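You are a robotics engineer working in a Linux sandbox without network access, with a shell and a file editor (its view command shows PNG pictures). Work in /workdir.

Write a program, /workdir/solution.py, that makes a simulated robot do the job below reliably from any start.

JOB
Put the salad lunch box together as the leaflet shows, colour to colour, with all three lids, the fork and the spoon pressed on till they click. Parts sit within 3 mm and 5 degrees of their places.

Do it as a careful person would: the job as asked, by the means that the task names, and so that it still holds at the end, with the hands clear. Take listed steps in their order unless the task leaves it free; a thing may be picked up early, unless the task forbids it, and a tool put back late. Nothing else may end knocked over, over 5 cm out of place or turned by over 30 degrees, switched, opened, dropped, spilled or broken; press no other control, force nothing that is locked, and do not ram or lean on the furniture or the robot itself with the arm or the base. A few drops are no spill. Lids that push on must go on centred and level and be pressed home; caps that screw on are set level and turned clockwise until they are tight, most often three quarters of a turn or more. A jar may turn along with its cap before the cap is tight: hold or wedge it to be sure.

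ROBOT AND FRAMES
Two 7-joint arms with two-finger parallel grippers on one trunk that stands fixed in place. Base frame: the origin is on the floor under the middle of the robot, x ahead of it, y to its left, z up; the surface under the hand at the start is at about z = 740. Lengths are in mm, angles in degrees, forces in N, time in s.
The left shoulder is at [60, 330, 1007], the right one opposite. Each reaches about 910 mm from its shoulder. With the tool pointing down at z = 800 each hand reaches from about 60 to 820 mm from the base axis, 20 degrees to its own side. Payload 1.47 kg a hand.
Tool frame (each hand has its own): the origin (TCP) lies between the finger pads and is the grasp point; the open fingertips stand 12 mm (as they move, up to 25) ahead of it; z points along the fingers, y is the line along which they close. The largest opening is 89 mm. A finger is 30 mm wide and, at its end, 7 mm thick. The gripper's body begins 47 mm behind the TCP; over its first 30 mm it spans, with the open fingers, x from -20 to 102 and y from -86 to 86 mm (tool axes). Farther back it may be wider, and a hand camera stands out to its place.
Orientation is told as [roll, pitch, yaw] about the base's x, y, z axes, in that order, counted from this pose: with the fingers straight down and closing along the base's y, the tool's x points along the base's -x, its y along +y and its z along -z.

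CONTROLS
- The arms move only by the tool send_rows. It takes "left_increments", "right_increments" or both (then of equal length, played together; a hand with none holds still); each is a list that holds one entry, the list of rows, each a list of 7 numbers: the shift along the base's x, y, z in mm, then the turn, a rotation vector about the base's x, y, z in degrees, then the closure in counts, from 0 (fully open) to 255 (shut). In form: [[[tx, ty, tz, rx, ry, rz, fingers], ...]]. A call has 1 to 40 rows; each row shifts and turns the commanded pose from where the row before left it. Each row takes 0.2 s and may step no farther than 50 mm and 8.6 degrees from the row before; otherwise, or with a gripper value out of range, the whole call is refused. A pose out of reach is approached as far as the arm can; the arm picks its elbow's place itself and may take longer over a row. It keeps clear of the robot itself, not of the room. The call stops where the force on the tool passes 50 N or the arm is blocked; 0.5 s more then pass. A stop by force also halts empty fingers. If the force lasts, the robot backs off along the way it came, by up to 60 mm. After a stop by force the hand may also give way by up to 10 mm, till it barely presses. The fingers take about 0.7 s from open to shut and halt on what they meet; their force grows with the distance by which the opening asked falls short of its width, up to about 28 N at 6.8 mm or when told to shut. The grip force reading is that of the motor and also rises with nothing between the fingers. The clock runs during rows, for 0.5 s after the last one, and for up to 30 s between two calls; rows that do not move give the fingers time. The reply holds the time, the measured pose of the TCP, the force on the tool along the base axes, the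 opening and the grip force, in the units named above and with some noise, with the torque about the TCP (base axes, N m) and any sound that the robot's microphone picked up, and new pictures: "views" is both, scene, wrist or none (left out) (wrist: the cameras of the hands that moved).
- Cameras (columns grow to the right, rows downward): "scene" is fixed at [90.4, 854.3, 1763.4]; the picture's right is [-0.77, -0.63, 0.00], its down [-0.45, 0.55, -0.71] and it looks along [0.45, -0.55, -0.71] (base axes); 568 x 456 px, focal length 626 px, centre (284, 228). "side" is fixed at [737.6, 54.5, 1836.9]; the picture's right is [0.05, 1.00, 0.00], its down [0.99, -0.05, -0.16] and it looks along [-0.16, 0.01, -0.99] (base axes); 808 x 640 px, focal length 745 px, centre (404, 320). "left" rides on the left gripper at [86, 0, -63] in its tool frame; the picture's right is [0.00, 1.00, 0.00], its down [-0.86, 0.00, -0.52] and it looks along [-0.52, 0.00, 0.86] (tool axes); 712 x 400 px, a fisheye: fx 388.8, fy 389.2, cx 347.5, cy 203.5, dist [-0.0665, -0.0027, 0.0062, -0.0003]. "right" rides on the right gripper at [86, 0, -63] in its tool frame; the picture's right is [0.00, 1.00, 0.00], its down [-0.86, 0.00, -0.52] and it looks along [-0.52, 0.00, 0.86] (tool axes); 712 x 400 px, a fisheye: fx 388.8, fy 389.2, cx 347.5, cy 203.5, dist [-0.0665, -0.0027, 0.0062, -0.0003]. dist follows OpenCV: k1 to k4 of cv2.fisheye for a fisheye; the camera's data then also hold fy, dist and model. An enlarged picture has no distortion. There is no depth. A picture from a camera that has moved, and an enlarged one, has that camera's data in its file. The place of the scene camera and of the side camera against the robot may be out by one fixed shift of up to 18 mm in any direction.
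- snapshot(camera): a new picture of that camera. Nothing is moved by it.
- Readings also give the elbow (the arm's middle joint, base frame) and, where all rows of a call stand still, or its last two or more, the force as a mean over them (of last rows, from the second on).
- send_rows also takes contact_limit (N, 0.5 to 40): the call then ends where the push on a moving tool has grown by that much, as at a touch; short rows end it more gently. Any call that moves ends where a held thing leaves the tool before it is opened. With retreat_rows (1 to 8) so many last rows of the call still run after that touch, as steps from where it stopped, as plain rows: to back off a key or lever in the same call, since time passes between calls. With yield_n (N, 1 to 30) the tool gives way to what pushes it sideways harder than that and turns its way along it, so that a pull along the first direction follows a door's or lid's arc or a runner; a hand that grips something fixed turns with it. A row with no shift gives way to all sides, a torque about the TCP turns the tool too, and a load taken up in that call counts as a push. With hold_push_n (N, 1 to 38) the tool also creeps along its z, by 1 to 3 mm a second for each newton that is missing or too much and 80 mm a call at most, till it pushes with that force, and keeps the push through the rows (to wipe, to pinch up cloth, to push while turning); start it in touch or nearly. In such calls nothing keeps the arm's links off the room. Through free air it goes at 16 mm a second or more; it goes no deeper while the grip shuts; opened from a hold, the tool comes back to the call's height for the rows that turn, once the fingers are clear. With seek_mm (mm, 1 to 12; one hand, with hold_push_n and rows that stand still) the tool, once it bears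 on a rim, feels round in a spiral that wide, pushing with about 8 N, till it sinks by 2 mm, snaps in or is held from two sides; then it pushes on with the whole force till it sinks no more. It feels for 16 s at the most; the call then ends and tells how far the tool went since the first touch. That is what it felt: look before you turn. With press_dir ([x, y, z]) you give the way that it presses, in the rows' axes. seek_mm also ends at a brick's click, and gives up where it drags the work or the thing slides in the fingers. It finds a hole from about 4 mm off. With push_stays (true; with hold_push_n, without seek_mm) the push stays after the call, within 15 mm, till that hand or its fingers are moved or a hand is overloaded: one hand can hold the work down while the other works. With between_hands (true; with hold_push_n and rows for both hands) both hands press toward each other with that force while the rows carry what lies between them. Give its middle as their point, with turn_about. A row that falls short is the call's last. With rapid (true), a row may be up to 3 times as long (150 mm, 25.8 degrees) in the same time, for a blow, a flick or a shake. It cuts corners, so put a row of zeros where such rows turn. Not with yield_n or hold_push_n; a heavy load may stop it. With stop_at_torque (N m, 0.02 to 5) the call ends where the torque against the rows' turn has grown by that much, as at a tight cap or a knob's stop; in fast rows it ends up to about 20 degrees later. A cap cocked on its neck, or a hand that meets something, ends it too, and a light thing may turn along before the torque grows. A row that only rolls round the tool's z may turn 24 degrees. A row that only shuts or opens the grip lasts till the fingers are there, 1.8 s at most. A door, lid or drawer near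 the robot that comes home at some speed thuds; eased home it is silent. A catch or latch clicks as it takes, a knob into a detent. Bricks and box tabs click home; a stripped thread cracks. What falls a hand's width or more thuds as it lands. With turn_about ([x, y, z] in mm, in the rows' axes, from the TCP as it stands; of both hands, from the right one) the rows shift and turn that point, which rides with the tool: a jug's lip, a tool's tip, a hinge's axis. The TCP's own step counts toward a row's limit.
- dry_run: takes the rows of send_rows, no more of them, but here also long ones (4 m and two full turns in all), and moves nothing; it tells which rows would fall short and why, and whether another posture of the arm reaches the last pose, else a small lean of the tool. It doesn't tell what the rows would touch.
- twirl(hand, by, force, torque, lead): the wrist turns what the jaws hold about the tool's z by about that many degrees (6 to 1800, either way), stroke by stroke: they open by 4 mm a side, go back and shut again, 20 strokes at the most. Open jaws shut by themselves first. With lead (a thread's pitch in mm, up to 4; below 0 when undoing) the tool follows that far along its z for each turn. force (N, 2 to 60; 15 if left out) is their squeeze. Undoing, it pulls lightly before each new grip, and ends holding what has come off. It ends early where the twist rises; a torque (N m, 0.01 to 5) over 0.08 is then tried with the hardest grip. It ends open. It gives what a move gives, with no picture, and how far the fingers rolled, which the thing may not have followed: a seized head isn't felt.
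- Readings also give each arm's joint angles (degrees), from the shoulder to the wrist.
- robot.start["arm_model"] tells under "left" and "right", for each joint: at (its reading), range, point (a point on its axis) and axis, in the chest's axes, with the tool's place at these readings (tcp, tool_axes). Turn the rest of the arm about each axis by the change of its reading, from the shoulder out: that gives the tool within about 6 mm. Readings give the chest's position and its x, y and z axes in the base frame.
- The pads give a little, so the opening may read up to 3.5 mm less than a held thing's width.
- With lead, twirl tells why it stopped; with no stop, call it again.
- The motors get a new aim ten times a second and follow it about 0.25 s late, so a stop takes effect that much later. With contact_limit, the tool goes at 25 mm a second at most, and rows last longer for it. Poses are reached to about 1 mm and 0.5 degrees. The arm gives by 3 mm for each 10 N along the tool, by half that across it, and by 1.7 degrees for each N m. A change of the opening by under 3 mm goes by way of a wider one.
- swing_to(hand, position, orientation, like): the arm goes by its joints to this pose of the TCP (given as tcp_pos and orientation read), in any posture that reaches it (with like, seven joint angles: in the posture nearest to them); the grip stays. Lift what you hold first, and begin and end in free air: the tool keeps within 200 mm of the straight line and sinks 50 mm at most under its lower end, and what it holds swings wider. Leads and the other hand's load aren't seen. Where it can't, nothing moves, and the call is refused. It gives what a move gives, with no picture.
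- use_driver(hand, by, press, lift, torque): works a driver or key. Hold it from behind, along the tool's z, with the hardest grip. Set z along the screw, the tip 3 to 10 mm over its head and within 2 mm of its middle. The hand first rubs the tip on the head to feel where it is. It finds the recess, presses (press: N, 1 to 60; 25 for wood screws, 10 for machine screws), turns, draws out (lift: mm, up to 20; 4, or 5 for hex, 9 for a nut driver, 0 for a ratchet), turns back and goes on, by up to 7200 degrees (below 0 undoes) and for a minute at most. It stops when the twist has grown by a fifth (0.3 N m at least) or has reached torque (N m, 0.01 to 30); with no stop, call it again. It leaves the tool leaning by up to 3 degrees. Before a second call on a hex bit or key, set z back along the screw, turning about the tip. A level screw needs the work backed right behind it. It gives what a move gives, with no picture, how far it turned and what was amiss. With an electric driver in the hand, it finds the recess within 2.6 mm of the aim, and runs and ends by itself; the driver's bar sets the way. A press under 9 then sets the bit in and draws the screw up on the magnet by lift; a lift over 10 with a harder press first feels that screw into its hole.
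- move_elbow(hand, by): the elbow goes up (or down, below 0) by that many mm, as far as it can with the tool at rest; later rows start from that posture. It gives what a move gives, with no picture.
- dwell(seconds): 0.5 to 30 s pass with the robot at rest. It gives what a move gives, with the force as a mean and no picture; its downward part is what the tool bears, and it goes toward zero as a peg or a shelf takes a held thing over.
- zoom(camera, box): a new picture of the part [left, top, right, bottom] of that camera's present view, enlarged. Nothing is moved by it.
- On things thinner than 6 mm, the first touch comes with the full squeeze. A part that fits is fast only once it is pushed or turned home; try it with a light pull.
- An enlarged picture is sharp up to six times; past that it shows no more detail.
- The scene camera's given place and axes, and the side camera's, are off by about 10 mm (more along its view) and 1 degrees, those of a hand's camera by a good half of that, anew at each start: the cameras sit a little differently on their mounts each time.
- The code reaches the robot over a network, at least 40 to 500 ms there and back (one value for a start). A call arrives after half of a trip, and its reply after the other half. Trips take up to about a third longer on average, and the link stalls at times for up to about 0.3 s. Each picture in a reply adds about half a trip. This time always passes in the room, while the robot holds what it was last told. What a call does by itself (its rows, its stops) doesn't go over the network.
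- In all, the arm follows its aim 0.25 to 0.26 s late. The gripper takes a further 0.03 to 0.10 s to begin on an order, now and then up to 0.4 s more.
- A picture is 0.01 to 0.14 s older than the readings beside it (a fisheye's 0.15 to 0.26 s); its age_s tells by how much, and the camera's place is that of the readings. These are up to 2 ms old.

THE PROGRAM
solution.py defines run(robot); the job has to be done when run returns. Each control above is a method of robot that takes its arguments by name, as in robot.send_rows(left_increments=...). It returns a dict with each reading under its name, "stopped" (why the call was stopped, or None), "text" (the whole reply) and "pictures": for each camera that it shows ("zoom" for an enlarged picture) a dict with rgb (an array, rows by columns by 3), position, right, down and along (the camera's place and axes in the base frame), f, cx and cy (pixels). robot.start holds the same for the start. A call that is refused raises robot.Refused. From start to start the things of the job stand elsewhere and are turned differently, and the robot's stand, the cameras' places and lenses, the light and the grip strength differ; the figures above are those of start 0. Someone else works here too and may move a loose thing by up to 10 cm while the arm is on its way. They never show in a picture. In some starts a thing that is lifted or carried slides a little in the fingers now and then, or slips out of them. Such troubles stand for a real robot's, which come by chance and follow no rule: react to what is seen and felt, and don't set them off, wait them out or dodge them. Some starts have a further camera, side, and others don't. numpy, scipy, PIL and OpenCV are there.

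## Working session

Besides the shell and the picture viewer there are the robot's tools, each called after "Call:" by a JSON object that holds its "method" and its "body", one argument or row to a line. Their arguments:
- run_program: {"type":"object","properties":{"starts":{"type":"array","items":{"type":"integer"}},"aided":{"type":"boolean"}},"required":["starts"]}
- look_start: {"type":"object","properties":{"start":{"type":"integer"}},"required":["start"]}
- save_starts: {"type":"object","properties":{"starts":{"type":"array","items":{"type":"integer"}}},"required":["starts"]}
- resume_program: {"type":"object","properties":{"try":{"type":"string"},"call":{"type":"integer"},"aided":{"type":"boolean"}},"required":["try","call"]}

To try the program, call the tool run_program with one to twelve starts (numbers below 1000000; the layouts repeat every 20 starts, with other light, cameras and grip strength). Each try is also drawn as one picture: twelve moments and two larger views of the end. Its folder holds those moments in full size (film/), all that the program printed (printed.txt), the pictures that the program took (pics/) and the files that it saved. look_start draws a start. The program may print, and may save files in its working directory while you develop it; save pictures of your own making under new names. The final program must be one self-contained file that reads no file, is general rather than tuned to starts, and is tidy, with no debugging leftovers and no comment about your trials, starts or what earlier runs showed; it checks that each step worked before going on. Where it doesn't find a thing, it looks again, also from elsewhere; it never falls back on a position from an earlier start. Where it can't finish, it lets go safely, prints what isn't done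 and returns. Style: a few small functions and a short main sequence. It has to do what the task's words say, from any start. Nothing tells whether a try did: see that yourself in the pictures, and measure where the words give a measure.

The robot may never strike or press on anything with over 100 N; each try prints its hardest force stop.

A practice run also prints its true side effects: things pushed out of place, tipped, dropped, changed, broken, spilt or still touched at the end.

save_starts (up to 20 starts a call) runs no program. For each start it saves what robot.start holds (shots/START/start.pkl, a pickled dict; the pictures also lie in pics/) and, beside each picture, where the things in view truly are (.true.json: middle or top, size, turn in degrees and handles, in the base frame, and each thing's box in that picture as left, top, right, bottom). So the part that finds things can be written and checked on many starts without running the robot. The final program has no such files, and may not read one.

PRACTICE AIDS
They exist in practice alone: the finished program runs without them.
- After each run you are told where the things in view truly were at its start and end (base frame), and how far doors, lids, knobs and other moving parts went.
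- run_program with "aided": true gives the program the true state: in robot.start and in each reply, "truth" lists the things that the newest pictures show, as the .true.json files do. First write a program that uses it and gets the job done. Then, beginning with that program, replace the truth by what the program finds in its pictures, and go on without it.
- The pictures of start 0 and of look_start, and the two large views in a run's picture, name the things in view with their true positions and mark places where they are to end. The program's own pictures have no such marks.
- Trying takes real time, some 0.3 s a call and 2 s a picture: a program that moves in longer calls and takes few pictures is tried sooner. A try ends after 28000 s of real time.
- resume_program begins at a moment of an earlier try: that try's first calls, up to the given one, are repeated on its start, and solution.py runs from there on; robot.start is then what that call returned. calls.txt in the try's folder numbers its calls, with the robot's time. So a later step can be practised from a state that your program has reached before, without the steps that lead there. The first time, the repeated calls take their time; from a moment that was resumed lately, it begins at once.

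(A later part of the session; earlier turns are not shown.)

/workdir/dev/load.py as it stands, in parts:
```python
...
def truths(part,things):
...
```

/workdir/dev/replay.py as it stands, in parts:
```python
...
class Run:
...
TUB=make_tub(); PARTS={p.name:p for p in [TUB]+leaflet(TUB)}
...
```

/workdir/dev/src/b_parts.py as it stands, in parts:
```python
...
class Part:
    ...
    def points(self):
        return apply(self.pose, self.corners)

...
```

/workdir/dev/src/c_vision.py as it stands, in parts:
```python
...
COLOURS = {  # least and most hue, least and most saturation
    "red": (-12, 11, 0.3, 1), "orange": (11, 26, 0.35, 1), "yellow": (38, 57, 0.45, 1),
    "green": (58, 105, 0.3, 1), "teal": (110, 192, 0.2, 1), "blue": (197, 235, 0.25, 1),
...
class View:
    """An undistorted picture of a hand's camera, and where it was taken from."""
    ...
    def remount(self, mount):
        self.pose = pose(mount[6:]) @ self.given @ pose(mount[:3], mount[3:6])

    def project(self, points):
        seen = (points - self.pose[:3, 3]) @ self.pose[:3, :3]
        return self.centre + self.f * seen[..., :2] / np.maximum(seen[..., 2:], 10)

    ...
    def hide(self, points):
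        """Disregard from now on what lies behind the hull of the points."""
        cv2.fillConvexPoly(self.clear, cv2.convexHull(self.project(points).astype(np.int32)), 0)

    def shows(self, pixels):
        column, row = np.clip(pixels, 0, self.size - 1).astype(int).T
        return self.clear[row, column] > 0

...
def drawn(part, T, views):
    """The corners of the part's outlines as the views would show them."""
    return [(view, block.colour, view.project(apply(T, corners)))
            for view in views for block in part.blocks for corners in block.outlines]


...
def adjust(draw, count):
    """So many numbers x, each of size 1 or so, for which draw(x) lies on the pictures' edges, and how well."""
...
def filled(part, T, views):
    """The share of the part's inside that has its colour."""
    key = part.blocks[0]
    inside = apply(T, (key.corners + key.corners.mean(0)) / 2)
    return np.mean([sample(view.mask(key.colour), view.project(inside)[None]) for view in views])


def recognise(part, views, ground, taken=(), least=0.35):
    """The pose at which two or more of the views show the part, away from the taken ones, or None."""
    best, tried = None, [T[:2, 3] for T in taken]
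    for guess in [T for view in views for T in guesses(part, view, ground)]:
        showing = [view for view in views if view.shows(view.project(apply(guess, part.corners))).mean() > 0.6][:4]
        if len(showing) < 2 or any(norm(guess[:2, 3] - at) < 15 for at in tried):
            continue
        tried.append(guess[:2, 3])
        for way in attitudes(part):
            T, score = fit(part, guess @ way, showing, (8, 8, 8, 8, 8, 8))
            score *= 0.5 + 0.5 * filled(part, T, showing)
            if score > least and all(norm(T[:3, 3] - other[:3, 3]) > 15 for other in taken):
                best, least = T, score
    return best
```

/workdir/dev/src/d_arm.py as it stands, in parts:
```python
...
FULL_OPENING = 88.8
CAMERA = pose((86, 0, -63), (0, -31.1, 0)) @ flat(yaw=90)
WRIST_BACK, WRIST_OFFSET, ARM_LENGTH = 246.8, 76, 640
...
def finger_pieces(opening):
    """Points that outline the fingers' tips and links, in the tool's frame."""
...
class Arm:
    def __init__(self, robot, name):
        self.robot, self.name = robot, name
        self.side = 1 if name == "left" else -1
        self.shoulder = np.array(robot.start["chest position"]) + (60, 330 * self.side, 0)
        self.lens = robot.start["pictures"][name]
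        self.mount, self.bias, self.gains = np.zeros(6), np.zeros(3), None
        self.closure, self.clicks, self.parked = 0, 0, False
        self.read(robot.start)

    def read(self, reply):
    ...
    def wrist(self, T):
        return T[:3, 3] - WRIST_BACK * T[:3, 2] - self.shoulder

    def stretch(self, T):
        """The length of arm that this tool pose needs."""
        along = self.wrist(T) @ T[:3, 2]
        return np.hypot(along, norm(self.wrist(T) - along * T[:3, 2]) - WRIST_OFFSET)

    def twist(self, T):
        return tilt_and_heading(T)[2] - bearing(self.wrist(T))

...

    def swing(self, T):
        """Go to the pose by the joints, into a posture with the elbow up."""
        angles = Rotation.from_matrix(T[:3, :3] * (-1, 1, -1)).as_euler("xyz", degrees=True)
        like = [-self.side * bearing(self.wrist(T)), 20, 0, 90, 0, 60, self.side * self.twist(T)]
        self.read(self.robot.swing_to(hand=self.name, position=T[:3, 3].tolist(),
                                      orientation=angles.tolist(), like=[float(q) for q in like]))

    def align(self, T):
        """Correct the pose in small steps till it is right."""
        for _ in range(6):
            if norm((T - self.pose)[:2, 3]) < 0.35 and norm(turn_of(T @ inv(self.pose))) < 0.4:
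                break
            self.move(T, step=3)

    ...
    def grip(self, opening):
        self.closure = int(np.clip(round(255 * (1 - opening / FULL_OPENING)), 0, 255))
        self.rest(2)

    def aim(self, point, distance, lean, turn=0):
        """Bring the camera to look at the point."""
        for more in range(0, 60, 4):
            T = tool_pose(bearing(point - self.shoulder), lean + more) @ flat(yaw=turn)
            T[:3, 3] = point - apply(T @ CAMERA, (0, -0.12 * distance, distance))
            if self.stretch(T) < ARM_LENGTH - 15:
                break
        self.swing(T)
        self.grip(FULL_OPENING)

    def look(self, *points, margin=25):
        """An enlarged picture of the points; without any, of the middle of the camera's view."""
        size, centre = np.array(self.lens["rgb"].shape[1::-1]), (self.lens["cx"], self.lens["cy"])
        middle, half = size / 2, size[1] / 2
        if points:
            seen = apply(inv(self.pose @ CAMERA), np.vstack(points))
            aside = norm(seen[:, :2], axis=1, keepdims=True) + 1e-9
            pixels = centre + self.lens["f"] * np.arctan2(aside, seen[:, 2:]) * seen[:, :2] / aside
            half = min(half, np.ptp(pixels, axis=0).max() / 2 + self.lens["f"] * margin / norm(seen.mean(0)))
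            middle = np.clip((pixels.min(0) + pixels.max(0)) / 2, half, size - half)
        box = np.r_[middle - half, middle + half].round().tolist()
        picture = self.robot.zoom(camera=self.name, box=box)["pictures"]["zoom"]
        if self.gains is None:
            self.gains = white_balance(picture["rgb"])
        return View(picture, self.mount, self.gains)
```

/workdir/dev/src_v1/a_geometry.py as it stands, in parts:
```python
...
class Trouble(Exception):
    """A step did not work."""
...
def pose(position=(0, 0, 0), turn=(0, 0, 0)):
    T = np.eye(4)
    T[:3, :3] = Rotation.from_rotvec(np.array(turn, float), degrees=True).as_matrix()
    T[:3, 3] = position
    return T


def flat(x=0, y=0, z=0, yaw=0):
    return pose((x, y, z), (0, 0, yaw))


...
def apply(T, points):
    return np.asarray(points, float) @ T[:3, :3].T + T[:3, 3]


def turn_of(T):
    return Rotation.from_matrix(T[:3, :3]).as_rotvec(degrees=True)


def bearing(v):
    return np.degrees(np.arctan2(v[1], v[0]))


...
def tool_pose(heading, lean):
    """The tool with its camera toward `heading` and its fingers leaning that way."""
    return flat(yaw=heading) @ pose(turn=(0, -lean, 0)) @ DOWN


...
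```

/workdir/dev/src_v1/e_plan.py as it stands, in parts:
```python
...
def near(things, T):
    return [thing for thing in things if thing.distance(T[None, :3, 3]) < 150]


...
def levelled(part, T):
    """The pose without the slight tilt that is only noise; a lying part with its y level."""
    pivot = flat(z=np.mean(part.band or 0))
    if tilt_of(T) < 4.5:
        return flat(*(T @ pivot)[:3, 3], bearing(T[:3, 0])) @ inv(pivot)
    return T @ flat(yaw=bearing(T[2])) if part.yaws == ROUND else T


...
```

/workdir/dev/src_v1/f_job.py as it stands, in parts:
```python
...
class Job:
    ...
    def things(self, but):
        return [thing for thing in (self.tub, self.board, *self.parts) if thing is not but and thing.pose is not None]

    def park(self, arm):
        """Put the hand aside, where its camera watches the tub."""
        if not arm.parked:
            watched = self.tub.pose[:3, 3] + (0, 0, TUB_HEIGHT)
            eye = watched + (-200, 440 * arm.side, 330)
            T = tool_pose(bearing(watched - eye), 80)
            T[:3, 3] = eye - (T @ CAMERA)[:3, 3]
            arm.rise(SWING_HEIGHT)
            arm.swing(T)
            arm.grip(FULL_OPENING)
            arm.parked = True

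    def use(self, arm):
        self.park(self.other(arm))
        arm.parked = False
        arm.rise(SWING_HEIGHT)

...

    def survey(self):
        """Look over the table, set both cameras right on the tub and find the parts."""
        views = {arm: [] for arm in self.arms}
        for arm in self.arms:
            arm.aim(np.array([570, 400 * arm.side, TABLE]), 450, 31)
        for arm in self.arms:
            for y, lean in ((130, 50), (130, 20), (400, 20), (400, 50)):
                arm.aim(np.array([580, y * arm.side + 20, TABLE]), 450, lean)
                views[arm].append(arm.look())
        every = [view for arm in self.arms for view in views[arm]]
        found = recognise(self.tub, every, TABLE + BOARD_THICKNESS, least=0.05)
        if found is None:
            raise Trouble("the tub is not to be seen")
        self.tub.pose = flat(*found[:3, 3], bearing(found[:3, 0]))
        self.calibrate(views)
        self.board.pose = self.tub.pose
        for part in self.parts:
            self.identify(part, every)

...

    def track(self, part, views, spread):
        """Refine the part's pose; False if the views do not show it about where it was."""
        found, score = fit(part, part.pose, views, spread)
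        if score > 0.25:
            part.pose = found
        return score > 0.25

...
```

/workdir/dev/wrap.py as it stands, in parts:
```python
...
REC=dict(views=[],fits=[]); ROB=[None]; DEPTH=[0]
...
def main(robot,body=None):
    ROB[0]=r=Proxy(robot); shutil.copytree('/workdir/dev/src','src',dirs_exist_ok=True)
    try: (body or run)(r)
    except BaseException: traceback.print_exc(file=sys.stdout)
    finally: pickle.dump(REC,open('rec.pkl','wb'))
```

View /tmp/m.png

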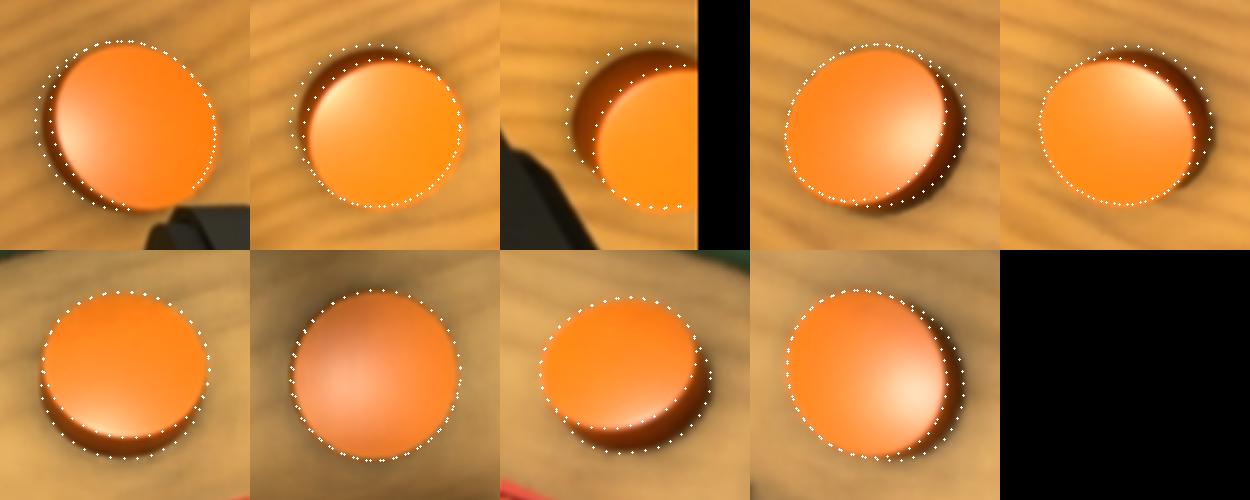

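```bash
cd /workdir/dev; python3 - <<'EOF'
p='/workdir/dev/src/d_arm.py'; s=open(p).read()
s=s.replace("np.zeros(6), np.zeros(3), None","np.zeros(9), np.zeros(3), None")
a=s.index('    def swing(self, T):'); b=s.index('    def align(')
s=s[:a]+'''    def swing(self, T, detour=True):
        """Go to the pose by the joints, into a posture with the elbow up."""
        angles = Rotation.from_matrix(T[:3, :3] * (-1, 1, -1)).as_euler("xyz", degrees=True)
        like = [-self.side * bearing(self.wrist(T)), 20, 0, 90, 0, 60, self.side * self.twist(T)]
        try:
            self.read(self.robot.swing_to(hand=self.name, position=T[:3, 3].tolist(),
                                          orientation=angles.tolist(), like=[float(q) for q in like]))
        except self.robot.Refused:
            if not detour:
                raise
            self.withdraw()
            self.swing(T, detour=False)

    def withdraw(self):
        self.swing(flat(480, 390 * self.side, TABLE + 350) @ tool_pose(0, 25), detour=False)

'''+s[b:]
a=s.index('    def aim(self'); b=s.index('    def look(')
s=s[:a]+'''    def aim(self, point, distance, lean, sway=0, turn=0):
        """Bring the camera to look at the point, with about that lean, swayed aside and turned about the tool."""
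        for more in sorted(range(-40, 60, 4), key=abs):
            T = flat(yaw=bearing(point - self.shoulder)) @ pose(turn=(sway, 0, 0)) @ tool_pose(0, lean + more)
            T = T @ flat(yaw=turn)
            T[:3, 3] = point - apply(T @ CAMERA, (0, -0.12 * distance, distance))
            if 330 < self.stretch(T) < ARM_LENGTH - 15:
                break
        self.swing(T)
        self.grip(FULL_OPENING)

'''+s[b:]
s=s.replace('''        return View(picture, self.mount, self.gains)
''','''        view = View(picture, self.mount, self.gains)
        for piece in finger_pieces(self.opening):
            view.hide(apply(self.pose, piece))
        return view
''')
open(p,'w').write(s)

p='/workdir/dev/src/f_job.py'; s=open(p).read()
a=s.index('    def survey(self):'); b=s.index('    def track(')
s=s[:a]+'''    def scan(self):
        """Views of the whole table, for each hand."""
        views = {arm: [] for arm in self.arms}
        for arm in self.arms:
            self.use(arm)
            for y, x in product((60, 230, 400), (480, 660)):
                arm.aim(np.array([x, 90 + y * arm.side, TABLE]), 450, 25)
                views[arm].append(arm.look())
        return views

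    def survey(self):
        """Look over the table, set both cameras right on the tub and find the parts."""
        views = self.scan()
        every = sum(views.values(), [])
        found = recognise(self.tub, every, TABLE + BOARD_THICKNESS, least=0.05)
        if found is None:
            raise Trouble("the tub is not to be seen")
        self.tub.pose = flat(*found[:3, 3], bearing(found[:3, 0]))
        self.calibrate(views)
        self.board.pose = self.tub.pose
        for part in self.parts:
            self.identify(part, every)

    def calibrate(self, views):
        """Find how the cameras sit on their mounts from views of the tub from all sides."""
        close = {arm: [] for arm in self.arms}
        for arm in self.arms:
            self.use(arm)
            biases = []
            for stance in ((300, 10, 0, 100), (250, 20, 20), (300, 10, 0, -100), (250, 20, -20), (260, 50)):
                arm.aim(self.tub.pose[:3, 3] + (0, 0, 40), *stance)
                close[arm].append(arm.look(self.tub.points))
                biases.append((close[arm][-1].given - arm.pose @ CAMERA)[:3, 3])
            arm.bias = np.mean(biases, axis=0)
            self.park(arm)
            close[arm].append(arm.look(self.tub.points, margin=40))
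            close[arm] += showing(self.tub, self.tub.pose, views[arm])

        spread = np.array([6, 6, 6, 1, 1, 1, 1, 1, 1] * 2 + [8, 8, 8, 1.5])

        def draw(x):
            for arm, mount in zip(self.arms, np.reshape((x * spread)[:18], (2, 9))):
                arm.mount = mount
                for view in close[arm] + views[arm]:
                    view.remount(mount)
            return drawn(self.tub, self.tub.pose @ flat(*(x * spread)[18:]), sum(close.values(), []))

        x, score = adjust(draw, len(spread))
        draw(x)
        self.tub.pose = self.tub.pose @ flat(*(x * spread)[18:])
        print(" calscore", score, [arm.bias for arm in self.arms])
        if score < 0.3:
            raise Trouble("the cameras could not be set right")

    def identify(self, part, views):
        twins = [thing.pose for thing in self.things(part) if thing.name == part.name]
        found = recognise(part, views, self.board.pose[2, 3], twins)
        if found is not None:
            part.pose = levelled(part, found)
        return found is not None

    def inspect(self, part):
        """Three views of the place where the part was last seen."""
        spot = part.points.mean(0)
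        arm = min(self.arms, key=lambda arm: norm(spot - arm.shoulder) + 100 * arm.parked)
        self.use(arm)
        views = []
        for lean, sway in ((45, 0), (15, 20), (15, -20)):
            arm.aim(spot, 330, lean, sway)
            views.append(arm.look(part.points, margin=110))
        return views

    def search(self, part):
        """Look for the part where it was last seen, then all over the table."""
        if part.pose is None or not self.identify(part, self.inspect(part)):
            if not (self.identify(part, sum(self.scan().values(), [])) and self.identify(part, self.inspect(part))):
                raise Trouble(f"the {part.name} is not to be seen")

'''+s[b:]
s=s.replace('''        if not arm.parked:
            watched''','''        if self.tub.pose is None:
            arm.withdraw()
        elif not arm.parked:
            watched''')
open(p,'w').write(s)

p='/workdir/dev/src/c_vision.py'; s=open(p).read()
s=s.replace('''def recognise(''','''def showing(part, T, views):
    """The few views that show most of the part."""
    shares = {view: view.shows(view.project(apply(T, part.corners))).mean() for view in views}
    return [view for view in sorted(views, key=shares.get)[-4:] if shares[view] > 0.6]


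def recognise(''')
s=s.replace('''        showing = [view for view in views if view.shows(view.project(apply(guess, part.corners))).mean() > 0.6][:4]
        if len(showing) < 2''','''        some = showing(part, guess, views)
        if len(some) < 2''').replace("guess @ way, showing,","guess @ way, some,").replace("filled(part, T, showing)","filled(part, T, some)").replace('"orange": (11, 26,','"orange": (11, 28.5,')
open(p,'w').write(s)

p='/workdir/dev/wrap.py'; s=open(p).read()
s+='''
def true_pose(part,near=None):
    ts=truths(part,sum([v['truth'] or [] for v in REC['views'][::-1]],[])+ROB[0].start['truth'])
    return ts[0][0] if near is None else min(ts,key=lambda t:norm(t[0][:3,3]-near[:3,3]))[0]
def collect(robot):
    def body(r):
        job=Job(r); job.identify=lambda *a:None; job.survey(); REC['inspect']={}
        for part in job.parts[1:]:
            part.pose=true_pose(part)
            try: REC['inspect'][part.name]=[v.id for v in job.inspect(part)]
            except r.Refused as e: print('REFUSED',part.name,e)
    main(robot,body)
'''
open(p,'w').write(s)
EOF
echo "import sys; sys.path.insert(0,'/workdir/dev')
from wrap import collect as run" > /workdir/solution.py
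```

```text
(no output)
```

Call:
{"method": "run_program", "body": {
  "starts": [21,25,26,27,29,30,31,33,34,36,37,39],
  "aided": true
}}

```text
start 21: the program did not end by itself; ended at 116 s after 83 calls; force stops 0; side effects: none; picture: runs/013_start21/film.png
truly, at the start (base frame, mm): freezer pack middle [702.0, 282.0, 761.0], turned 0.0 degrees; freezer pack middle [644.0, 366.0, 761.0], turned 161.0 degrees; drain grid middle [445.0, 333.0, 765.0], turned 103.0 degrees; long divider middle [679.0, -49.0, 778.0], turned -90.0 degrees; short divider middle [667.0, 477.0, 778.0], turned 0.0 degrees; dressing pot middle [546.0, 507.0, 774.0], turned -35.0 degrees; crouton pot middle [393.0, 148.0, 762.0], turned 65.0 degrees; dressing lid middle [384.0, -51.0, 747.0], turned -84.0 degrees; crouton lid middle [542.0, 169.0, 759.0], turned 75.0 degrees; lunch box lid middle [642.0, -208.0, 767.0], turned 0.0 degrees; lunch fork middle [479.0, 149.0, 764.0], turned -90.0 degrees; lunch spoon middle [479.0, -30.0, 764.0], turned -90.0 degrees; lunch board middle [617.0, 112.0, 759.0], turned -90.0 degrees; lunch tub middle [677.0, 112.0, 785.0], turned -90.0 degrees
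truly, at the end (base frame, mm): freezer pack middle [702.0, 282.0, 761.0], turned 0.0 degrees; freezer pack middle [644.0, 366.0, 761.0], turned 161.0 degrees; drain grid middle [445.0, 333.0, 765.0], turned 103.0 degrees; long divider middle [679.0, -49.0, 778.0], turned -90.0 degrees; short divider middle [667.0, 477.0, 778.0], turned 0.0 degrees; dressing pot middle [546.0, 507.0, 774.0], turned -35.0 degrees; crouton pot middle [393.0, 148.0, 762.0], turned 65.0 degrees; dressing lid middle [384.0, -51.0, 747.0], turned -84.0 degrees; crouton lid middle [542.0, 169.0, 759.0], turned 75.0 degrees; lunch box lid middle [642.0, -208.0, 767.0], turned 0.0 degrees; lunch fork middle [479.0, 149.0, 764.0], turned -90.0 degrees; lunch spoon middle [479.0, -30.0, 764.0], turned -90.0 degrees; red striped towel middle [605.0, 732.0, 759.0], its own corners [[579.0, 819.0, 753.0], [514.0, 699.0, 741.0], [592.0, 623.0, 742.0], [778.0, 772.0, 742.0]], 31% lying open; green napkin middle [349.0, 783.0, 760.0], its own corners [[371.0, 768.0, 740.0], [333.0, 663.0, 741.0], [396.0, 743.0, 751.0], [332.0, 927.0, 741.0]], 18% lying open

start 25: the program ran to its end; ended at 298 s after 202 calls; force stops 0; side effects: none; picture: runs/013_start25/film.png
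truly, at the start (base frame, mm): freezer pack middle [702.0, 132.0, 761.0], turned 0.0 degrees; freezer pack middle [736.0, 249.0, 761.0], turned 78.0 degrees; drain grid middle [488.0, 284.0, 765.0], turned -49.0 degrees; long divider middle [679.0, -200.0, 778.0], turned -90.0 degrees; short divider middle [667.0, 327.0, 778.0], turned 0.0 degrees; dressing pot middle [545.0, -134.0, 774.0], turned 112.0 degrees; crouton pot middle [551.0, 72.0, 774.0], turned 7.0 degrees; dressing lid middle [417.0, -155.0, 747.0], turned -178.0 degrees; crouton lid middle [390.0, 51.0, 747.0], turned 109.0 degrees; lunch box lid middle [641.0, -444.0, 767.0], turned 170.0 degrees; lunch fork middle [479.0, -1.0, 764.0], turned -90.0 degrees; lunch spoon middle [479.0, -181.0, 764.0], turned -90.0 degrees; lunch board middle [617.0, -38.0, 759.0], turned -90.0 degrees; lunch tub middle [677.0, -38.0, 785.0], turned -90.0 degrees
truly, at the end (base frame, mm): freezer pack middle [702.0, 132.0, 761.0], turned 0.0 degrees; freezer pack middle [736.0, 249.0, 761.0], turned 78.0 degrees; drain grid middle [488.0, 284.0, 765.0], turned -49.0 degrees; long divider middle [679.0, -200.0, 778.0], turned -90.0 degrees; short divider middle [667.0, 327.0, 778.0], turned 0.0 degrees; dressing pot middle [545.0, -134.0, 774.0], turned 112.0 degrees; crouton pot middle [551.0, 72.0, 774.0], turned 7.0 degrees; dressing lid middle [417.0, -155.0, 747.0], turned -178.0 degrees; crouton lid middle [390.0, 51.0, 747.0], turned 109.0 degrees; lunch box lid middle [641.0, -444.0, 767.0], turned 170.0 degrees; lunch fork middle [479.0, -1.0, 764.0], turned -90.0 degrees; lunch spoon middle [479.0, -181.0, 764.0], turned -90.0 degrees; lunch board middle [617.0, -38.0, 759.0], turned -90.0 degrees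; lunch tub middle [677.0, -38.0, 785.0], turned -90.0 degrees; red striped towel middle [605.0, 582.0, 759.0], its own corners [[580.0, 669.0, 753.0], [514.0, 549.0, 741.0], [592.0, 473.0, 742.0], [778.0, 621.0, 742.0]], 31% lying open; green napkin middle [350.0, 633.0, 760.0], its own corners [[371.0, 618.0, 740.0], [333.0, 512.0, 741.0], [396.0, 593.0, 751.0], [332.0, 777.0, 741.0]], 18% lying open

start 26: the program did not end by itself; ended at 128 s after 90 calls; force stops 0; side effects: none; picture: runs/013_start26/film.png
truly, at the start (base frame, mm): freezer pack middle [752.0, 282.0, 761.0], turned 0.0 degrees; freezer pack middle [752.0, 364.0, 761.0], turned 0.0 degrees; drain grid middle [592.0, 479.0, 765.0], turned 69.0 degrees; long divider middle [729.0, -53.0, 778.0], turned -90.0 degrees; short divider middle [717.0, 477.0, 778.0], turned 0.0 degrees; dressing pot middle [484.0, 293.0, 768.0], turned 68.0 degrees; crouton pot middle [444.0, 193.0, 762.0], turned 7.0 degrees; dressing lid middle [592.0, 97.0, 759.0], turned -90.0 degrees; crouton lid middle [592.0, 12.0, 759.0], turned -90.0 degrees; lunch box lid middle [707.0, -224.0, 767.0], turned 68.0 degrees; lunch fork middle [529.0, 149.0, 764.0], turned -90.0 degrees; lunch spoon middle [529.0, -31.0, 764.0], turned -90.0 degrees; lunch board middle [667.0, 112.0, 759.0], turned -90.0 degrees; lunch tub middle [727.0, 112.0, 785.0], turned -90.0 degrees
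truly, at the end (base frame, mm): freezer pack middle [752.0, 282.0, 761.0], turned 0.0 degrees; freezer pack middle [752.0, 364.0, 761.0], turned 0.0 degrees; drain grid middle [592.0, 479.0, 765.0], turned 69.0 degrees; long divider middle [729.0, -53.0, 778.0], turned -90.0 degrees; short divider middle [717.0, 477.0, 778.0], turned 0.0 degrees; dressing pot middle [484.0, 293.0, 768.0], turned 68.0 degrees; crouton pot middle [444.0, 193.0, 762.0], turned 7.0 degrees; dressing lid middle [592.0, 97.0, 759.0], turned -90.0 degrees; crouton lid middle [592.0, 12.0, 759.0], turned -90.0 degrees; lunch box lid middle [707.0, -224.0, 767.0], turned 68.0 degrees; lunch fork middle [529.0, 149.0, 764.0], turned -90.0 degrees; lunch spoon middle [529.0, -31.0, 764.0], turned -90.0 degrees; lunch tub middle [727.0, 112.0, 785.0], turned -90.0 degrees; lunch board middle [667.0, 112.0, 759.0], turned -90.0 degrees; lunch leaflet middle [949.0, 129.0, 873.0], turned -90.0 degrees

start 27: the program ran to its end; ended at 328 s after 199 calls; force stops 0; side effects: none; picture: runs/013_start27/film.png
truly, at the start (base frame, mm): freezer pack middle [722.0, 292.0, 761.0], turned -87.0 degrees; freezer pack middle [643.0, 544.0, 761.0], turned -118.0 degrees; drain grid middle [512.0, 376.0, 765.0], turned -87.0 degrees; long divider middle [729.0, -50.0, 778.0], turned -90.0 degrees; short divider middle [717.0, 477.0, 778.0], turned 0.0 degrees; dressing pot middle [473.0, 253.0, 762.0], turned -105.0 degrees; crouton pot middle [606.0, 87.0, 774.0], turned 10.0 degrees; dressing lid middle [471.0, 136.0, 747.0], turned 67.0 degrees; crouton lid middle [455.0, -11.0, 747.0], turned -7.0 degrees; lunch box lid middle [621.0, -265.0, 767.0], turned -86.0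 degrees; lunch fork middle [529.0, 149.0, 764.0], turned -90.0 degrees; lunch spoon middle [529.0, -31.0, 764.0], turned -90.0 degrees
truly, at the end (base frame, mm): freezer pack middle [722.0, 292.0, 761.0], turned -87.0 degrees; freezer pack middle [643.0, 544.0, 761.0], turned -118.0 degrees; drain grid middle [512.0, 376.0, 765.0], turned -87.0 degrees; long divider middle [729.0, -50.0, 778.0], turned -90.0 degrees; short divider middle [717.0, 477.0, 778.0], turned 0.0 degrees; dressing pot middle [473.0, 253.0, 762.0], turned -105.0 degrees; crouton pot middle [606.0, 87.0, 774.0], turned 10.0 degrees; dressing lid middle [471.0, 136.0, 747.0], turned 67.0 degrees; crouton lid middle [455.0, -11.0, 747.0], turned -7.0 degrees; lunch box lid middle [621.0, -265.0, 767.0], turned -86.0 degrees; lunch fork middle [529.0, 149.0, 764.0], turned -90.0 degrees; lunch spoon middle [529.0, -31.0, 764.0], turned -90.0 degrees; lunch board middle [667.0, 112.0, 759.0], turned -90.0 degrees; lunch tub middle [727.0, 112.0, 785.0], turned -90.0 degrees

start 29: the program did not end by itself; ended at 116 s after 83 calls; force stops 0; side effects: none; picture: runs/013_start29/film.png
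truly, at the start (base frame, mm): freezer pack middle [752.0, 182.0, 761.0], turned 0.0 degrees; freezer pack middle [752.0, 264.0, 761.0], turned 0.0 degrees; drain grid middle [526.0, 324.0, 765.0], turned -10.0 degrees; long divider middle [729.0, -150.0, 778.0], turned -90.0 degrees; short divider middle [717.0, 377.0, 778.0], turned 0.0 degrees; dressing pot middle [660.0, 323.0, 774.0], turned 177.0 degrees; crouton pot middle [724.0, -208.0, 774.0], turned -60.0 degrees; dressing lid middle [478.0, 184.0, 753.0], turned 163.0 degrees; crouton lid middle [435.0, -39.0, 747.0], turned 140.0 degrees; lunch box lid middle [697.0, -390.0, 767.0], turned 12.0 degrees; lunch fork middle [529.0, 49.0, 764.0], turned -90.0 degrees; lunch spoon middle [529.0, -131.0, 764.0], turned -90.0 degrees
truly, at the end (base frame, mm): freezer pack middle [752.0, 182.0, 761.0], turned 0.0 degrees; freezer pack middle [752.0, 264.0, 761.0], turned 0.0 degrees; drain grid middle [526.0, 324.0, 765.0], turned -10.0 degrees; long divider middle [729.0, -150.0, 778.0], turned -90.0 degrees; short divider middle [717.0, 377.0, 778.0], turned 0.0 degrees; dressing pot middle [660.0, 323.0, 774.0], turned 177.0 degrees; crouton pot middle [724.0, -208.0, 774.0], turned -60.0 degrees; dressing lid middle [478.0, 184.0, 753.0], turned 163.0 degrees; crouton lid middle [435.0, -39.0, 747.0], turned 140.0 degrees; lunch box lid middle [697.0, -390.0, 767.0], turned 12.0 degrees; lunch fork middle [529.0, 49.0, 764.0], turned -90.0 degrees; lunch spoon middle [529.0, -131.0, 764.0], turned -90.0 degrees; red striped towel middle [655.0, 631.0, 759.0], its own corners [[630.0, 719.0, 753.0], [564.0, 599.0, 741.0], [642.0, 523.0, 742.0], [828.0, 671.0, 742.0]], 31% lying open; green napkin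 middle [400.0, 683.0, 760.0], its own corners [[421.0, 668.0, 740.0], [383.0, 562.0, 741.0], [446.0, 643.0, 751.0], [382.0, 827.0, 741.0]], 18% lying open

start 30: the program ran to its end; ended at 283 s after 199 calls; force stops 0; side effects: none; picture: runs/013_start30/film.png
truly, at the start (base frame, mm): freezer pack middle [702.0, 282.0, 761.0], turned 0.0 degrees; freezer pack middle [725.0, 459.0, 761.0], turned 105.0 degrees; drain grid middle [434.0, 318.0, 763.0], turned 172.0 degrees; long divider middle [679.0, -50.0, 778.0], turned -90.0 degrees; short divider middle [667.0, 477.0, 778.0], turned 0.0 degrees; dressing pot middle [590.0, 531.0, 774.0], turned -152.0 degrees; crouton pot middle [415.0, 198.0, 762.0], turned -176.0 degrees; dressing lid middle [549.0, 308.0, 759.0], turned -4.0 degrees; crouton lid middle [408.0, 0.0, 747.0], turned 120.0 degrees; lunch box lid middle [632.0, -286.0, 767.0], turned -140.0 degrees; lunch fork middle [479.0, 149.0, 764.0], turned -90.0 degrees; lunch spoon middle [479.0, -31.0, 764.0], turned -90.0 degrees; lunch board middle [617.0, 112.0, 759.0], turned -90.0 degrees; lunch tub middle [677.0, 112.0, 785.0], turned -90.0 degrees
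truly, at the end (base frame, mm): freezer pack middle [702.0, 282.0, 761.0], turned 0.0 degrees; freezer pack middle [725.0, 459.0, 761.0], turned 105.0 degrees; drain grid middle [434.0, 318.0, 763.0], turned 172.0 degrees; long divider middle [679.0, -50.0, 778.0], turned -90.0 degrees; short divider middle [667.0, 477.0, 778.0], turned 0.0 degrees; dressing pot middle [590.0, 531.0, 774.0], turned -152.0 degrees; crouton pot middle [415.0, 198.0, 762.0], turned -176.0 degrees; dressing lid middle [549.0, 308.0, 759.0], turned -4.0 degrees; crouton lid middle [408.0, 0.0, 747.0], turned 120.0 degrees; lunch box lid middle [632.0, -286.0, 767.0], turned -140.0 degrees; lunch fork middle [479.0, 149.0, 764.0], turned -90.0 degrees; lunch spoon middle [479.0, -31.0, 764.0], turned -90.0 degrees; lunch board middle [617.0, 112.0, 759.0], turned -90.0 degrees; lunch tub middle [677.0, 112.0, 785.0], turned -90.0 degrees; lunch leaflet middle [896.0, 130.0, 873.0], turned -90.0 degrees

start 31: the program ran to its end; ended at 300 s after 208 calls; force stops 0; side effects: none; picture: runs/013_start31/film.png
truly, at the start (base frame, mm): freezer pack middle [490.0, 229.0, 759.0], turned -9.0 degrees; freezer pack middle [764.0, 302.0, 761.0], turned -92.0 degrees; drain grid middle [554.0, 343.0, 765.0], turned -94.0 degrees; long divider middle [729.0, -150.0, 778.0], turned -90.0 degrees; short divider middle [717.0, 377.0, 778.0], turned 0.0 degrees; dressing pot middle [634.0, 188.0, 774.0], turned -65.0 degrees; crouton pot middle [596.0, -221.0, 774.0], turned 123.0 degrees; dressing lid middle [460.0, -198.0, 747.0], turned -29.0 degrees; crouton lid middle [439.0, -42.0, 747.0], turned 93.0 degrees; lunch box lid middle [727.0, -393.0, 767.0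], turned -80.0 degrees; lunch fork middle [529.0, 49.0, 764.0], turned -90.0 degrees; lunch spoon middle [529.0, -131.0, 764.0], turned -90.0 degrees; lunch board middle [667.0, 12.0, 759.0], turned -90.0 degrees; lunch tub middle [727.0, 12.0, 785.0], turned -90.0 degrees
truly, at the end (base frame, mm): freezer pack middle [490.0, 229.0, 759.0], turned -9.0 degrees; freezer pack middle [764.0, 302.0, 761.0], turned -92.0 degrees; drain grid middle [554.0, 343.0, 765.0], turned -94.0 degrees; long divider middle [729.0, -150.0, 778.0], turned -90.0 degrees; short divider middle [717.0, 377.0, 778.0], turned 0.0 degrees; dressing pot middle [634.0, 188.0, 774.0], turned -65.0 degrees; crouton pot middle [596.0, -221.0, 774.0], turned 123.0 degrees; dressing lid middle [460.0, -198.0, 747.0], turned -29.0 degrees; crouton lid middle [439.0, -42.0, 747.0], turned 93.0 degrees; lunch box lid middle [727.0, -393.0, 767.0], turned -80.0 degrees; lunch fork middle [529.0, 49.0, 764.0], turned -90.0 degrees; lunch spoon middle [529.0, -131.0, 764.0], turned -90.0 degrees; lunch board middle [667.0, 12.0, 759.0], turned -90.0 degrees; lunch tub middle [727.0, 12.0, 785.0], turned -90.0 degrees; red striped towel middle [655.0, 631.0, 759.0], its own corners [[630.0, 719.0, 753.0], [564.0, 599.0, 741.0], [642.0, 523.0, 742.0], [828.0, 671.0, 742.0]], 31% lying open; green napkin middle [400.0, 683.0, 760.0], its own corners [[421.0, 668.0, 740.0], [383.0, 562.0, 741.0], [446.0, 643.0, 751.0], [382.0, 827.0, 741.0]], 18% lying open

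start 33: the program ran to its end; ended at 285 s after 202 calls; force stops 0; side effects: none; picture: runs/013_start33/film.png
truly, at the start (base frame, mm): freezer pack middle [752.0, 132.0, 761.0], turned 0.0 degrees; freezer pack middle [733.0, 223.0, 761.0], turned -14.0 degrees; drain grid middle [570.0, 286.0, 765.0], turned 38.0 degrees; long divider middle [729.0, -200.0, 778.0], turned -90.0 degrees; short divider middle [717.0, 327.0, 778.0], turned 0.0 degrees; dressing pot middle [606.0, 133.0, 774.0], turned 25.0 degrees; crouton pot middle [450.0, 45.0, 762.0], turned -61.0 degrees; dressing lid middle [452.0, -54.0, 747.0], turned -139.0 degrees; crouton lid middle [592.0, -389.0, 759.0], turned 152.0 degrees; lunch box lid middle [725.0, -369.0, 767.0], turned 91.0 degrees; lunch fork middle [529.0, -1.0, 764.0], turned -90.0 degrees; lunch spoon middle [529.0, -181.0, 764.0], turned -90.0 degrees; lunch board middle [667.0, -38.0, 759.0], turned -90.0 degrees; lunch tub middle [727.0, -38.0, 785.0], turned -90.0 degrees
truly, at the end (base frame, mm): freezer pack middle [752.0, 132.0, 761.0], turned 0.0 degrees; freezer pack middle [733.0, 223.0, 761.0], turned -14.0 degrees; drain grid middle [570.0, 286.0, 765.0], turned 38.0 degrees; long divider middle [729.0, -200.0, 778.0], turned -90.0 degrees; short divider middle [717.0, 327.0, 778.0], turned 0.0 degrees; dressing pot middle [606.0, 133.0, 774.0], turned 25.0 degrees; crouton pot middle [450.0, 45.0, 762.0], turned -61.0 degrees; dressing lid middle [452.0, -54.0, 747.0], turned -139.0 degrees; crouton lid middle [592.0, -389.0, 759.0], turned 152.0 degrees; lunch box lid middle [725.0, -369.0, 767.0], turned 91.0 degrees; lunch fork middle [529.0, -1.0, 764.0], turned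 -90.0 degrees; lunch spoon middle [529.0, -181.0, 764.0], turned -90.0 degrees; lunch board middle [667.0, -38.0, 759.0], turned -90.0 degrees; lunch tub middle [727.0, -38.0, 785.0], turned -90.0 degrees; red striped towel middle [655.0, 581.0, 759.0], its own corners [[630.0, 669.0, 753.0], [564.0, 549.0, 741.0], [642.0, 473.0, 742.0], [828.0, 621.0, 742.0]], 31% lying open; green napkin middle [400.0, 633.0, 760.0], its own corners [[421.0, 618.0, 740.0], [383.0, 512.0, 741.0], [446.0, 593.0, 751.0], [382.0, 777.0, 741.0]], 18% lying open

start 34: the program did not end by itself; ended at 122 s after 83 calls; force stops 0; side effects: none; picture: runs/013_start34/film.png
truly, at the start (base frame, mm): freezer pack middle [692.0, 325.0, 761.0], turned 177.0 degrees; freezer pack middle [638.0, 417.0, 761.0], turned -19.0 degrees; drain grid middle [494.0, 512.0, 765.0], turned -170.0 degrees; long divider middle [679.0, 0.0, 778.0], turned -90.0 degrees; short divider middle [667.0, 527.0, 778.0], turned 0.0 degrees; dressing pot middle [548.0, -33.0, 774.0], turned -169.0 degrees; crouton pot middle [400.0, 238.0, 762.0], turned 32.0 degrees; dressing lid middle [545.0, 73.0, 759.0], turned 173.0 degrees; crouton lid middle [544.0, 304.0, 759.0], turned -117.0 degrees; lunch box lid middle [623.0, -224.0, 767.0], turned 109.0 degrees; lunch fork middle [479.0, 199.0, 764.0], turned -90.0 degrees; lunch spoon middle [479.0, 19.0, 764.0], turned -90.0 degrees
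truly, at the end (base frame, mm): freezer pack middle [692.0, 325.0, 761.0], turned 177.0 degrees; freezer pack middle [638.0, 417.0, 761.0], turned -19.0 degrees; drain grid middle [494.0, 512.0, 765.0], turned -170.0 degrees; long divider middle [679.0, 0.0, 778.0], turned -90.0 degrees; short divider middle [667.0, 527.0, 778.0], turned 0.0 degrees; dressing pot middle [548.0, -33.0, 774.0], turned -169.0 degrees; crouton pot middle [400.0, 238.0, 762.0], turned 32.0 degrees; dressing lid middle [545.0, 73.0, 759.0], turned 173.0 degrees; crouton lid middle [544.0, 304.0, 759.0], turned -117.0 degrees; lunch box lid middle [623.0, -224.0, 767.0], turned 109.0 degrees; lunch fork middle [479.0, 199.0, 764.0], turned -90.0 degrees; lunch spoon middle [479.0, 19.0, 764.0], turned -90.0 degrees; red striped towel middle [605.0, 782.0, 759.0], its own corners [[580.0, 869.0, 753.0], [514.0, 749.0, 741.0], [592.0, 673.0, 742.0], [779.0, 821.0, 742.0]], 31% lying open; green napkin middle [350.0, 833.0, 760.0], its own corners [[371.0, 818.0, 740.0], [333.0, 712.0, 741.0], [396.0, 793.0, 751.0], [332.0, 977.0, 741.0]], 18% lying open

start 36: the program ran to its end; ended at 355 s after 205 calls; force stops 0; side effects: none; picture: runs/013_start36/film.png
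truly, at the start (base frame, mm): freezer pack middle [702.0, 232.0, 761.0], turned 0.0 degrees; freezer pack middle [705.0, 332.0, 761.0], turned 0.0 degrees; drain grid middle [541.0, 387.0, 765.0], turned 70.0 degrees; long divider middle [679.0, -100.0, 778.0], turned -90.0 degrees; short divider middle [667.0, 427.0, 778.0], turned 0.0 degrees; dressing pot middle [540.0, 195.0, 774.0], turned 149.0 degrees; crouton pot middle [396.0, -60.0, 762.0], turned 127.0 degrees; dressing lid middle [435.0, 227.0, 754.0], turned -78.0 degrees; crouton lid middle [412.0, -144.0, 747.0], turned -120.0 degrees; lunch box lid middle [626.0, -329.0, 767.0], turned 67.0 degrees; lunch fork middle [479.0, 99.0, 764.0], turned -90.0 degrees; lunch spoon middle [479.0, -81.0, 764.0], turned -90.0 degrees; lunch board middle [617.0, 62.0, 759.0], turned -90.0 degrees
truly, at the end (base frame, mm): freezer pack middle [702.0, 232.0, 761.0], turned 0.0 degrees; freezer pack middle [705.0, 332.0, 761.0], turned 0.0 degrees; drain grid middle [541.0, 387.0, 765.0], turned 70.0 degrees; long divider middle [679.0, -100.0, 778.0], turned -90.0 degrees; short divider middle [667.0, 427.0, 778.0], turned 0.0 degrees; dressing pot middle [540.0, 195.0, 774.0], turned 149.0 degrees; crouton pot middle [396.0, -60.0, 762.0], turned 127.0 degrees; dressing lid middle [435.0, 227.0, 754.0], turned -78.0 degrees; crouton lid middle [412.0, -144.0, 747.0], turned -120.0 degrees; lunch box lid middle [626.0, -329.0, 767.0], turned 67.0 degrees; lunch fork middle [479.0, 99.0, 764.0], turned -90.0 degrees; lunch spoon middle [479.0, -81.0, 764.0], turned -90.0 degrees; lunch board middle [617.0, 62.0, 759.0], turned -90.0 degrees; lunch tub middle [677.0, 62.0, 785.0], turned -90.0 degrees; lunch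 leaflet middle [907.0, 62.0, 873.0], turned -90.0 degrees

start 37: the program did not end by itself; ended at 111 s after 83 calls; force stops 0; side effects: none; picture: runs/013_start37/film.png
truly, at the start (base frame, mm): freezer pack middle [702.0, 282.0, 761.0], turned 0.0 degrees; freezer pack middle [608.0, 535.0, 761.0], turned -68.0 degrees; drain grid middle [464.0, 402.0, 765.0], turned 168.0 degrees; long divider middle [679.0, -50.0, 778.0], turned -90.0 degrees; short divider middle [667.0, 477.0, 778.0], turned 0.0 degrees; dressing pot middle [597.0, 367.0, 774.0], turned -170.0 degrees; crouton pot middle [532.0, 191.0, 774.0], turned -14.0 degrees; dressing lid middle [396.0, 154.0, 747.0], turned 59.0 degrees; crouton lid middle [543.0, -40.0, 759.0], turned 1.0 degrees; lunch box lid middle [645.0, -279.0, 767.0], turned 2.0 degrees; lunch fork middle [479.0, 149.0, 764.0], turned -90.0 degrees; lunch spoon middle [479.0, -31.0, 764.0], turned -90.0 degrees; lunch board middle [617.0, 112.0, 759.0], turned -90.0 degrees; lunch tub middle [677.0, 112.0, 785.0], turned -90.0 degrees
truly, at the end (base frame, mm): freezer pack middle [702.0, 282.0, 761.0], turned 0.0 degrees; freezer pack middle [608.0, 535.0, 761.0], turned -68.0 degrees; drain grid middle [464.0, 402.0, 765.0], turned 168.0 degrees; long divider middle [679.0, -50.0, 778.0], turned -90.0 degrees; short divider middle [667.0, 477.0, 778.0], turned 0.0 degrees; dressing pot middle [597.0, 367.0, 774.0], turned -170.0 degrees; crouton pot middle [532.0, 191.0, 774.0], turned -14.0 degrees; dressing lid middle [396.0, 154.0, 747.0], turned 59.0 degrees; crouton lid middle [543.0, -40.0, 759.0], turned 1.0 degrees; lunch box lid middle [645.0, -279.0, 767.0], turned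 2.0 degrees; lunch fork middle [479.0, 149.0, 764.0], turned -90.0 degrees; lunch spoon middle [479.0, -31.0, 764.0], turned -90.0 degrees; red striped towel middle [605.0, 732.0, 759.0], its own corners [[580.0, 819.0, 753.0], [514.0, 699.0, 741.0], [592.0, 623.0, 742.0], [779.0, 771.0, 742.0]], 31% lying open; green napkin middle [350.0, 783.0, 760.0], its own corners [[371.0, 768.0, 740.0], [333.0, 662.0, 741.0], [396.0, 743.0, 751.0], [332.0, 927.0, 741.0]], 18% lying open

start 39: the program ran to its end; ended at 296 s after 199 calls; force stops 0; side effects: none; picture: runs/013_start39/film.png
truly, at the start (base frame, mm): freezer pack middle [634.0, 215.0, 761.0], turned -179.0 degrees; freezer pack middle [671.0, 299.0, 761.0], turned -161.0 degrees; drain grid middle [477.0, 395.0, 765.0], turned 70.0 degrees; long divider middle [679.0, -100.0, 778.0], turned -90.0 degrees; short divider middle [667.0, 427.0, 778.0], turned 0.0 degrees; dressing pot middle [401.0, 206.0, 761.0], turned -84.0 degrees; crouton pot middle [540.0, 77.0, 774.0], turned -32.0 degrees; dressing lid middle [401.0, 133.0, 747.0], turned 162.0 degrees; crouton lid middle [406.0, -81.0, 747.0], turned -67.0 degrees; lunch box lid middle [598.0, -326.0, 767.0], turned 162.0 degrees; lunch fork middle [479.0, 99.0, 764.0], turned -90.0 degrees; lunch spoon middle [479.0, -81.0, 764.0], turned -90.0 degrees; lunch board middle [617.0, 62.0, 759.0], turned -90.0 degrees; lunch tub middle [677.0, 62.0, 785.0], turned -90.0 degrees
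truly, at the end (base frame, mm): freezer pack middle [634.0, 215.0, 761.0], turned -179.0 degrees; freezer pack middle [671.0, 299.0, 761.0], turned -161.0 degrees; drain grid middle [477.0, 395.0, 765.0], turned 70.0 degrees; long divider middle [679.0, -100.0, 778.0], turned -90.0 degrees; short divider middle [667.0, 427.0, 778.0], turned 0.0 degrees; dressing pot middle [401.0, 206.0, 761.0], turned -84.0 degrees; crouton pot middle [540.0, 77.0, 774.0], turned -32.0 degrees; dressing lid middle [401.0, 133.0, 747.0], turned 162.0 degrees; crouton lid middle [406.0, -81.0, 747.0], turned -67.0 degrees; lunch box lid middle [598.0, -326.0, 767.0], turned 162.0 degrees; lunch fork middle [479.0, 99.0, 764.0], turned -90.0 degrees; lunch spoon middle [479.0, -81.0, 764.0], turned -90.0 degrees; lunch board middle [617.0, 62.0, 759.0], turned -90.0 degrees; lunch tub middle [677.0, 62.0, 785.0], turned -90.0 degrees; lunch leaflet middle [916.0, 90.0, 873.0], turned -90.0 degrees
```

```bash
cd /workdir; free -m; cat /sys/fs/cgroup/memory.max /sys/fs/cgroup/memory.events 2>/dev/null; cat runs/013_start21/printed.txt | tail; tail -2 runs/013_start21/out.txt | cut -c1-200; grep -h -E "cal|REFUS|Trace|Error" runs/013_*/out.txt | cut -c1-250
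```

```text
               total        used        free      shared  buff/cache   available
Mem:            3984         343        3617          13         243        3641
Swap:              0           0           0
   # 81 swin r 114.8 [494.6, -289.2, 1051.3] [-0.5, 79.9, -114.9] F [0.2, 0.9, 0.6] M [-0.01, 0.03, 0.04] w 88.9 0.0 q [34, -17, -57, 139, 73, 73, -127]  
   # 82 send r 116.0 [494.6, -289.1, 1050.9] [-0.8, 79.8, -115.2] F [-0.02, 0.17, -0.05] M [0.01, 0.0, 0.01] w 88.9 0.0 q [34, -16, -57, 139, 73, 73, -127]  
 calscore 0.6981533126412128 [array([-0.13,  1.36,  0.39]), array([-0.05,  0.27, -0.01])]
 cal [-2.93 -0.47  3.54  0.03  0.59  0.44  0.11 -0.49 -0.19] [ 2.36  1.12 -1.75  0.51  0.18 -0.57 -0.14  0.51  0.16] [676.78 -37.7  751.49   0.     0.    -0.04]
 calscore 0.7030026850220131 [array([ 1.38, -0.18,  0.44]), array([ 0.35, -0.05, -0.18])]
 cal [-1.13 -1.79 12.13  0.15 -0.52  0.49 -0.46  0.12 -0.2 ] [ 5.49  1.17  6.75  0.01 -0.09 -0.17  0.44 -0.18  0.38] [727.62 111.32 751.76   0.     0.    -0.04]
 calscore 0.7224141309802304 [array([ 1.18, -0.49,  0.3 ]), array([ 0.12,  0.01, -0.17])]
 cal [ 1.8  -2.74 -4.79 -0.15 -0.62  0.12 -0.44  0.22 -0.21] [ 5.43 -2.35 -5.66 -0.22  0.13  0.05  0.4  -0.23  0.22] [727.41 111.55 751.37   0.     0.     0.04]
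 calscore 0.7384916777440864 [array([-0.91, -0.51,  0.36]), array([-0.2 , -0.17, -0.06])]
 cal [ 0.5   1.4   2.66 -0.15  0.57 -0.44  0.41  0.18 -0.25] [-2.34  0.18  3.2  -0.05 -0.13 -0.11 -0.38 -0.16  0.19] [676.46 111.41 751.57   0.     0.    -0.05]
 calscore 0.7313853380168382 [array([1.17, 0.71, 0.37]), array([ 0.18,  0.17, -0.09])]
 cal [ 1.83  6.19  2.57 -0.05 -0.17 -0.35 -0.4  -0.16 -0.11] [ 5.49  0.21  5.81  0.19  0.21 -0.52  0.34  0.23  0.2 ] [727.57  12.33 751.54   0.     0.    -0.11]
 calscore 0.7070828826075899 [array([ 1.25, -0.56,  0.5 ]), array([ 0.2 , -0.07, -0.23])]
 cal [ 5.8   0.41 11.09 -0.2  -0.21  0.26 -0.45  0.25 -0.41] [  2.06   2.28 -11.99  -0.52   0.02  -0.29   0.49  -0.19   0.22] [727.75 -38.67 751.49   0.     0.     0.01]
 calscore 0.7243257045484011 [array([0.05, 1.26, 0.34]), array([-0.04,  0.22, -0.09])]
 cal [ 4.71 -3.51 -7.29  0.07  0.26  0.25 -0.03 -0.57 -0.25] [ 1.   -3.25  2.38  0.44  0.19  0.02 -0.07  0.54  0.29] [676.94  62.27 751.49   0.     0.    -0.03]
 calscore 0.6265458056617853 [array([-0.56,  1.08,  0.49]), array([-0.05,  0.08, -0.06])]
 cal [ 0.44  0.01 12.22  1.16  0.03 -0.43 -0.1  -0.17 -0.18] [  3.19  -4.89 -10.88  -0.26  -0.     0.16   0.02   0.18   0.03] [676.93  62.4  751.37   0.     0.     0.09]
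```

```bash
cd /workdir/dev; dmesg 2>/dev/null | tail -3; cat > /tmp/t.py <<'EOF'
exec(open('/workdir/dev/replay.py').read())
import resource
for n in (25,27,30,33,39):
  r=Run(f'013_start{n}'); line=[l for l in open(r.dir+'/out.txt') if 'calscore' in l][0]; array=np.array; b=eval(line[line.index('['):]); b=dict(left=b[0],right=b[1])
  T=truths(TUB,sum([v['truth'] for v in r.rec['views']],[]))[0][0]
  vs=r.views(range(12,24))
  for v in vs: v.given[:3,3]=(v.tool@CAMERA)[:3,3]-b[v.cam]
  spread = np.array([6, 6, 6, 1, 1, 1, 1, 1, 1] * 2 + [8, 8, 8, 1.5])
  def draw(x):
    x=x*spread
    for v in vs: v.remount(x[:9] if v.cam=='left' else x[9:18])
    return drawn(TUB,T@flat(*x[18:]),vs)
  t=time.time(); x,s=adjust(draw,22); x=x*spread
  print(n,round(s,2),x[6:9],x[15:18],x[18:],round(time.time()-t,1),resource.getrusage(0).ru_maxrss//1024,'MB')
  print('   axes vs reading',np.std([turn_of(v.given@inv(v.tool@CAMERA)) for v in vs],axis=0))
EOF
python3 /tmp/t.py
```

```text
25 0.69 [0.08 0.53 0.21] [-0.08 -0.51 -0.2 ] [-0.06 -1.24 -0.54 -0.14] 3.2 522 MB
   axes vs reading [0.03 0.03 0.02]
27 0.7 [ 0.6  -0.22  0.12] [-0.58  0.22 -0.11] [-0.78  0.11 -0.66  0.05] 3.0 579 MB
   axes vs reading [0.04 0.03 0.02]
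30 0.73 [-0.27 -0.15  0.2 ] [ 0.26  0.15 -0.2 ] [ 0.59  0.05 -0.53 -0.1 ] 3.0 581 MB
   axes vs reading [0.02 0.04 0.03]
33 0.68 [ 0.47 -0.25  0.21] [-0.46  0.25 -0.21] [-0.71 -0.01 -0.48  0.02] 2.8 587 MB
   axes vs reading [0.03 0.02 0.03]
39 0.72 [-0.28  0.51  0.18] [ 0.28 -0.5  -0.17] [ 0.37 -0.53 -0.66 -0.02] 3.0 587 MB
   axes vs reading [0.03 0.04 0.04]
```

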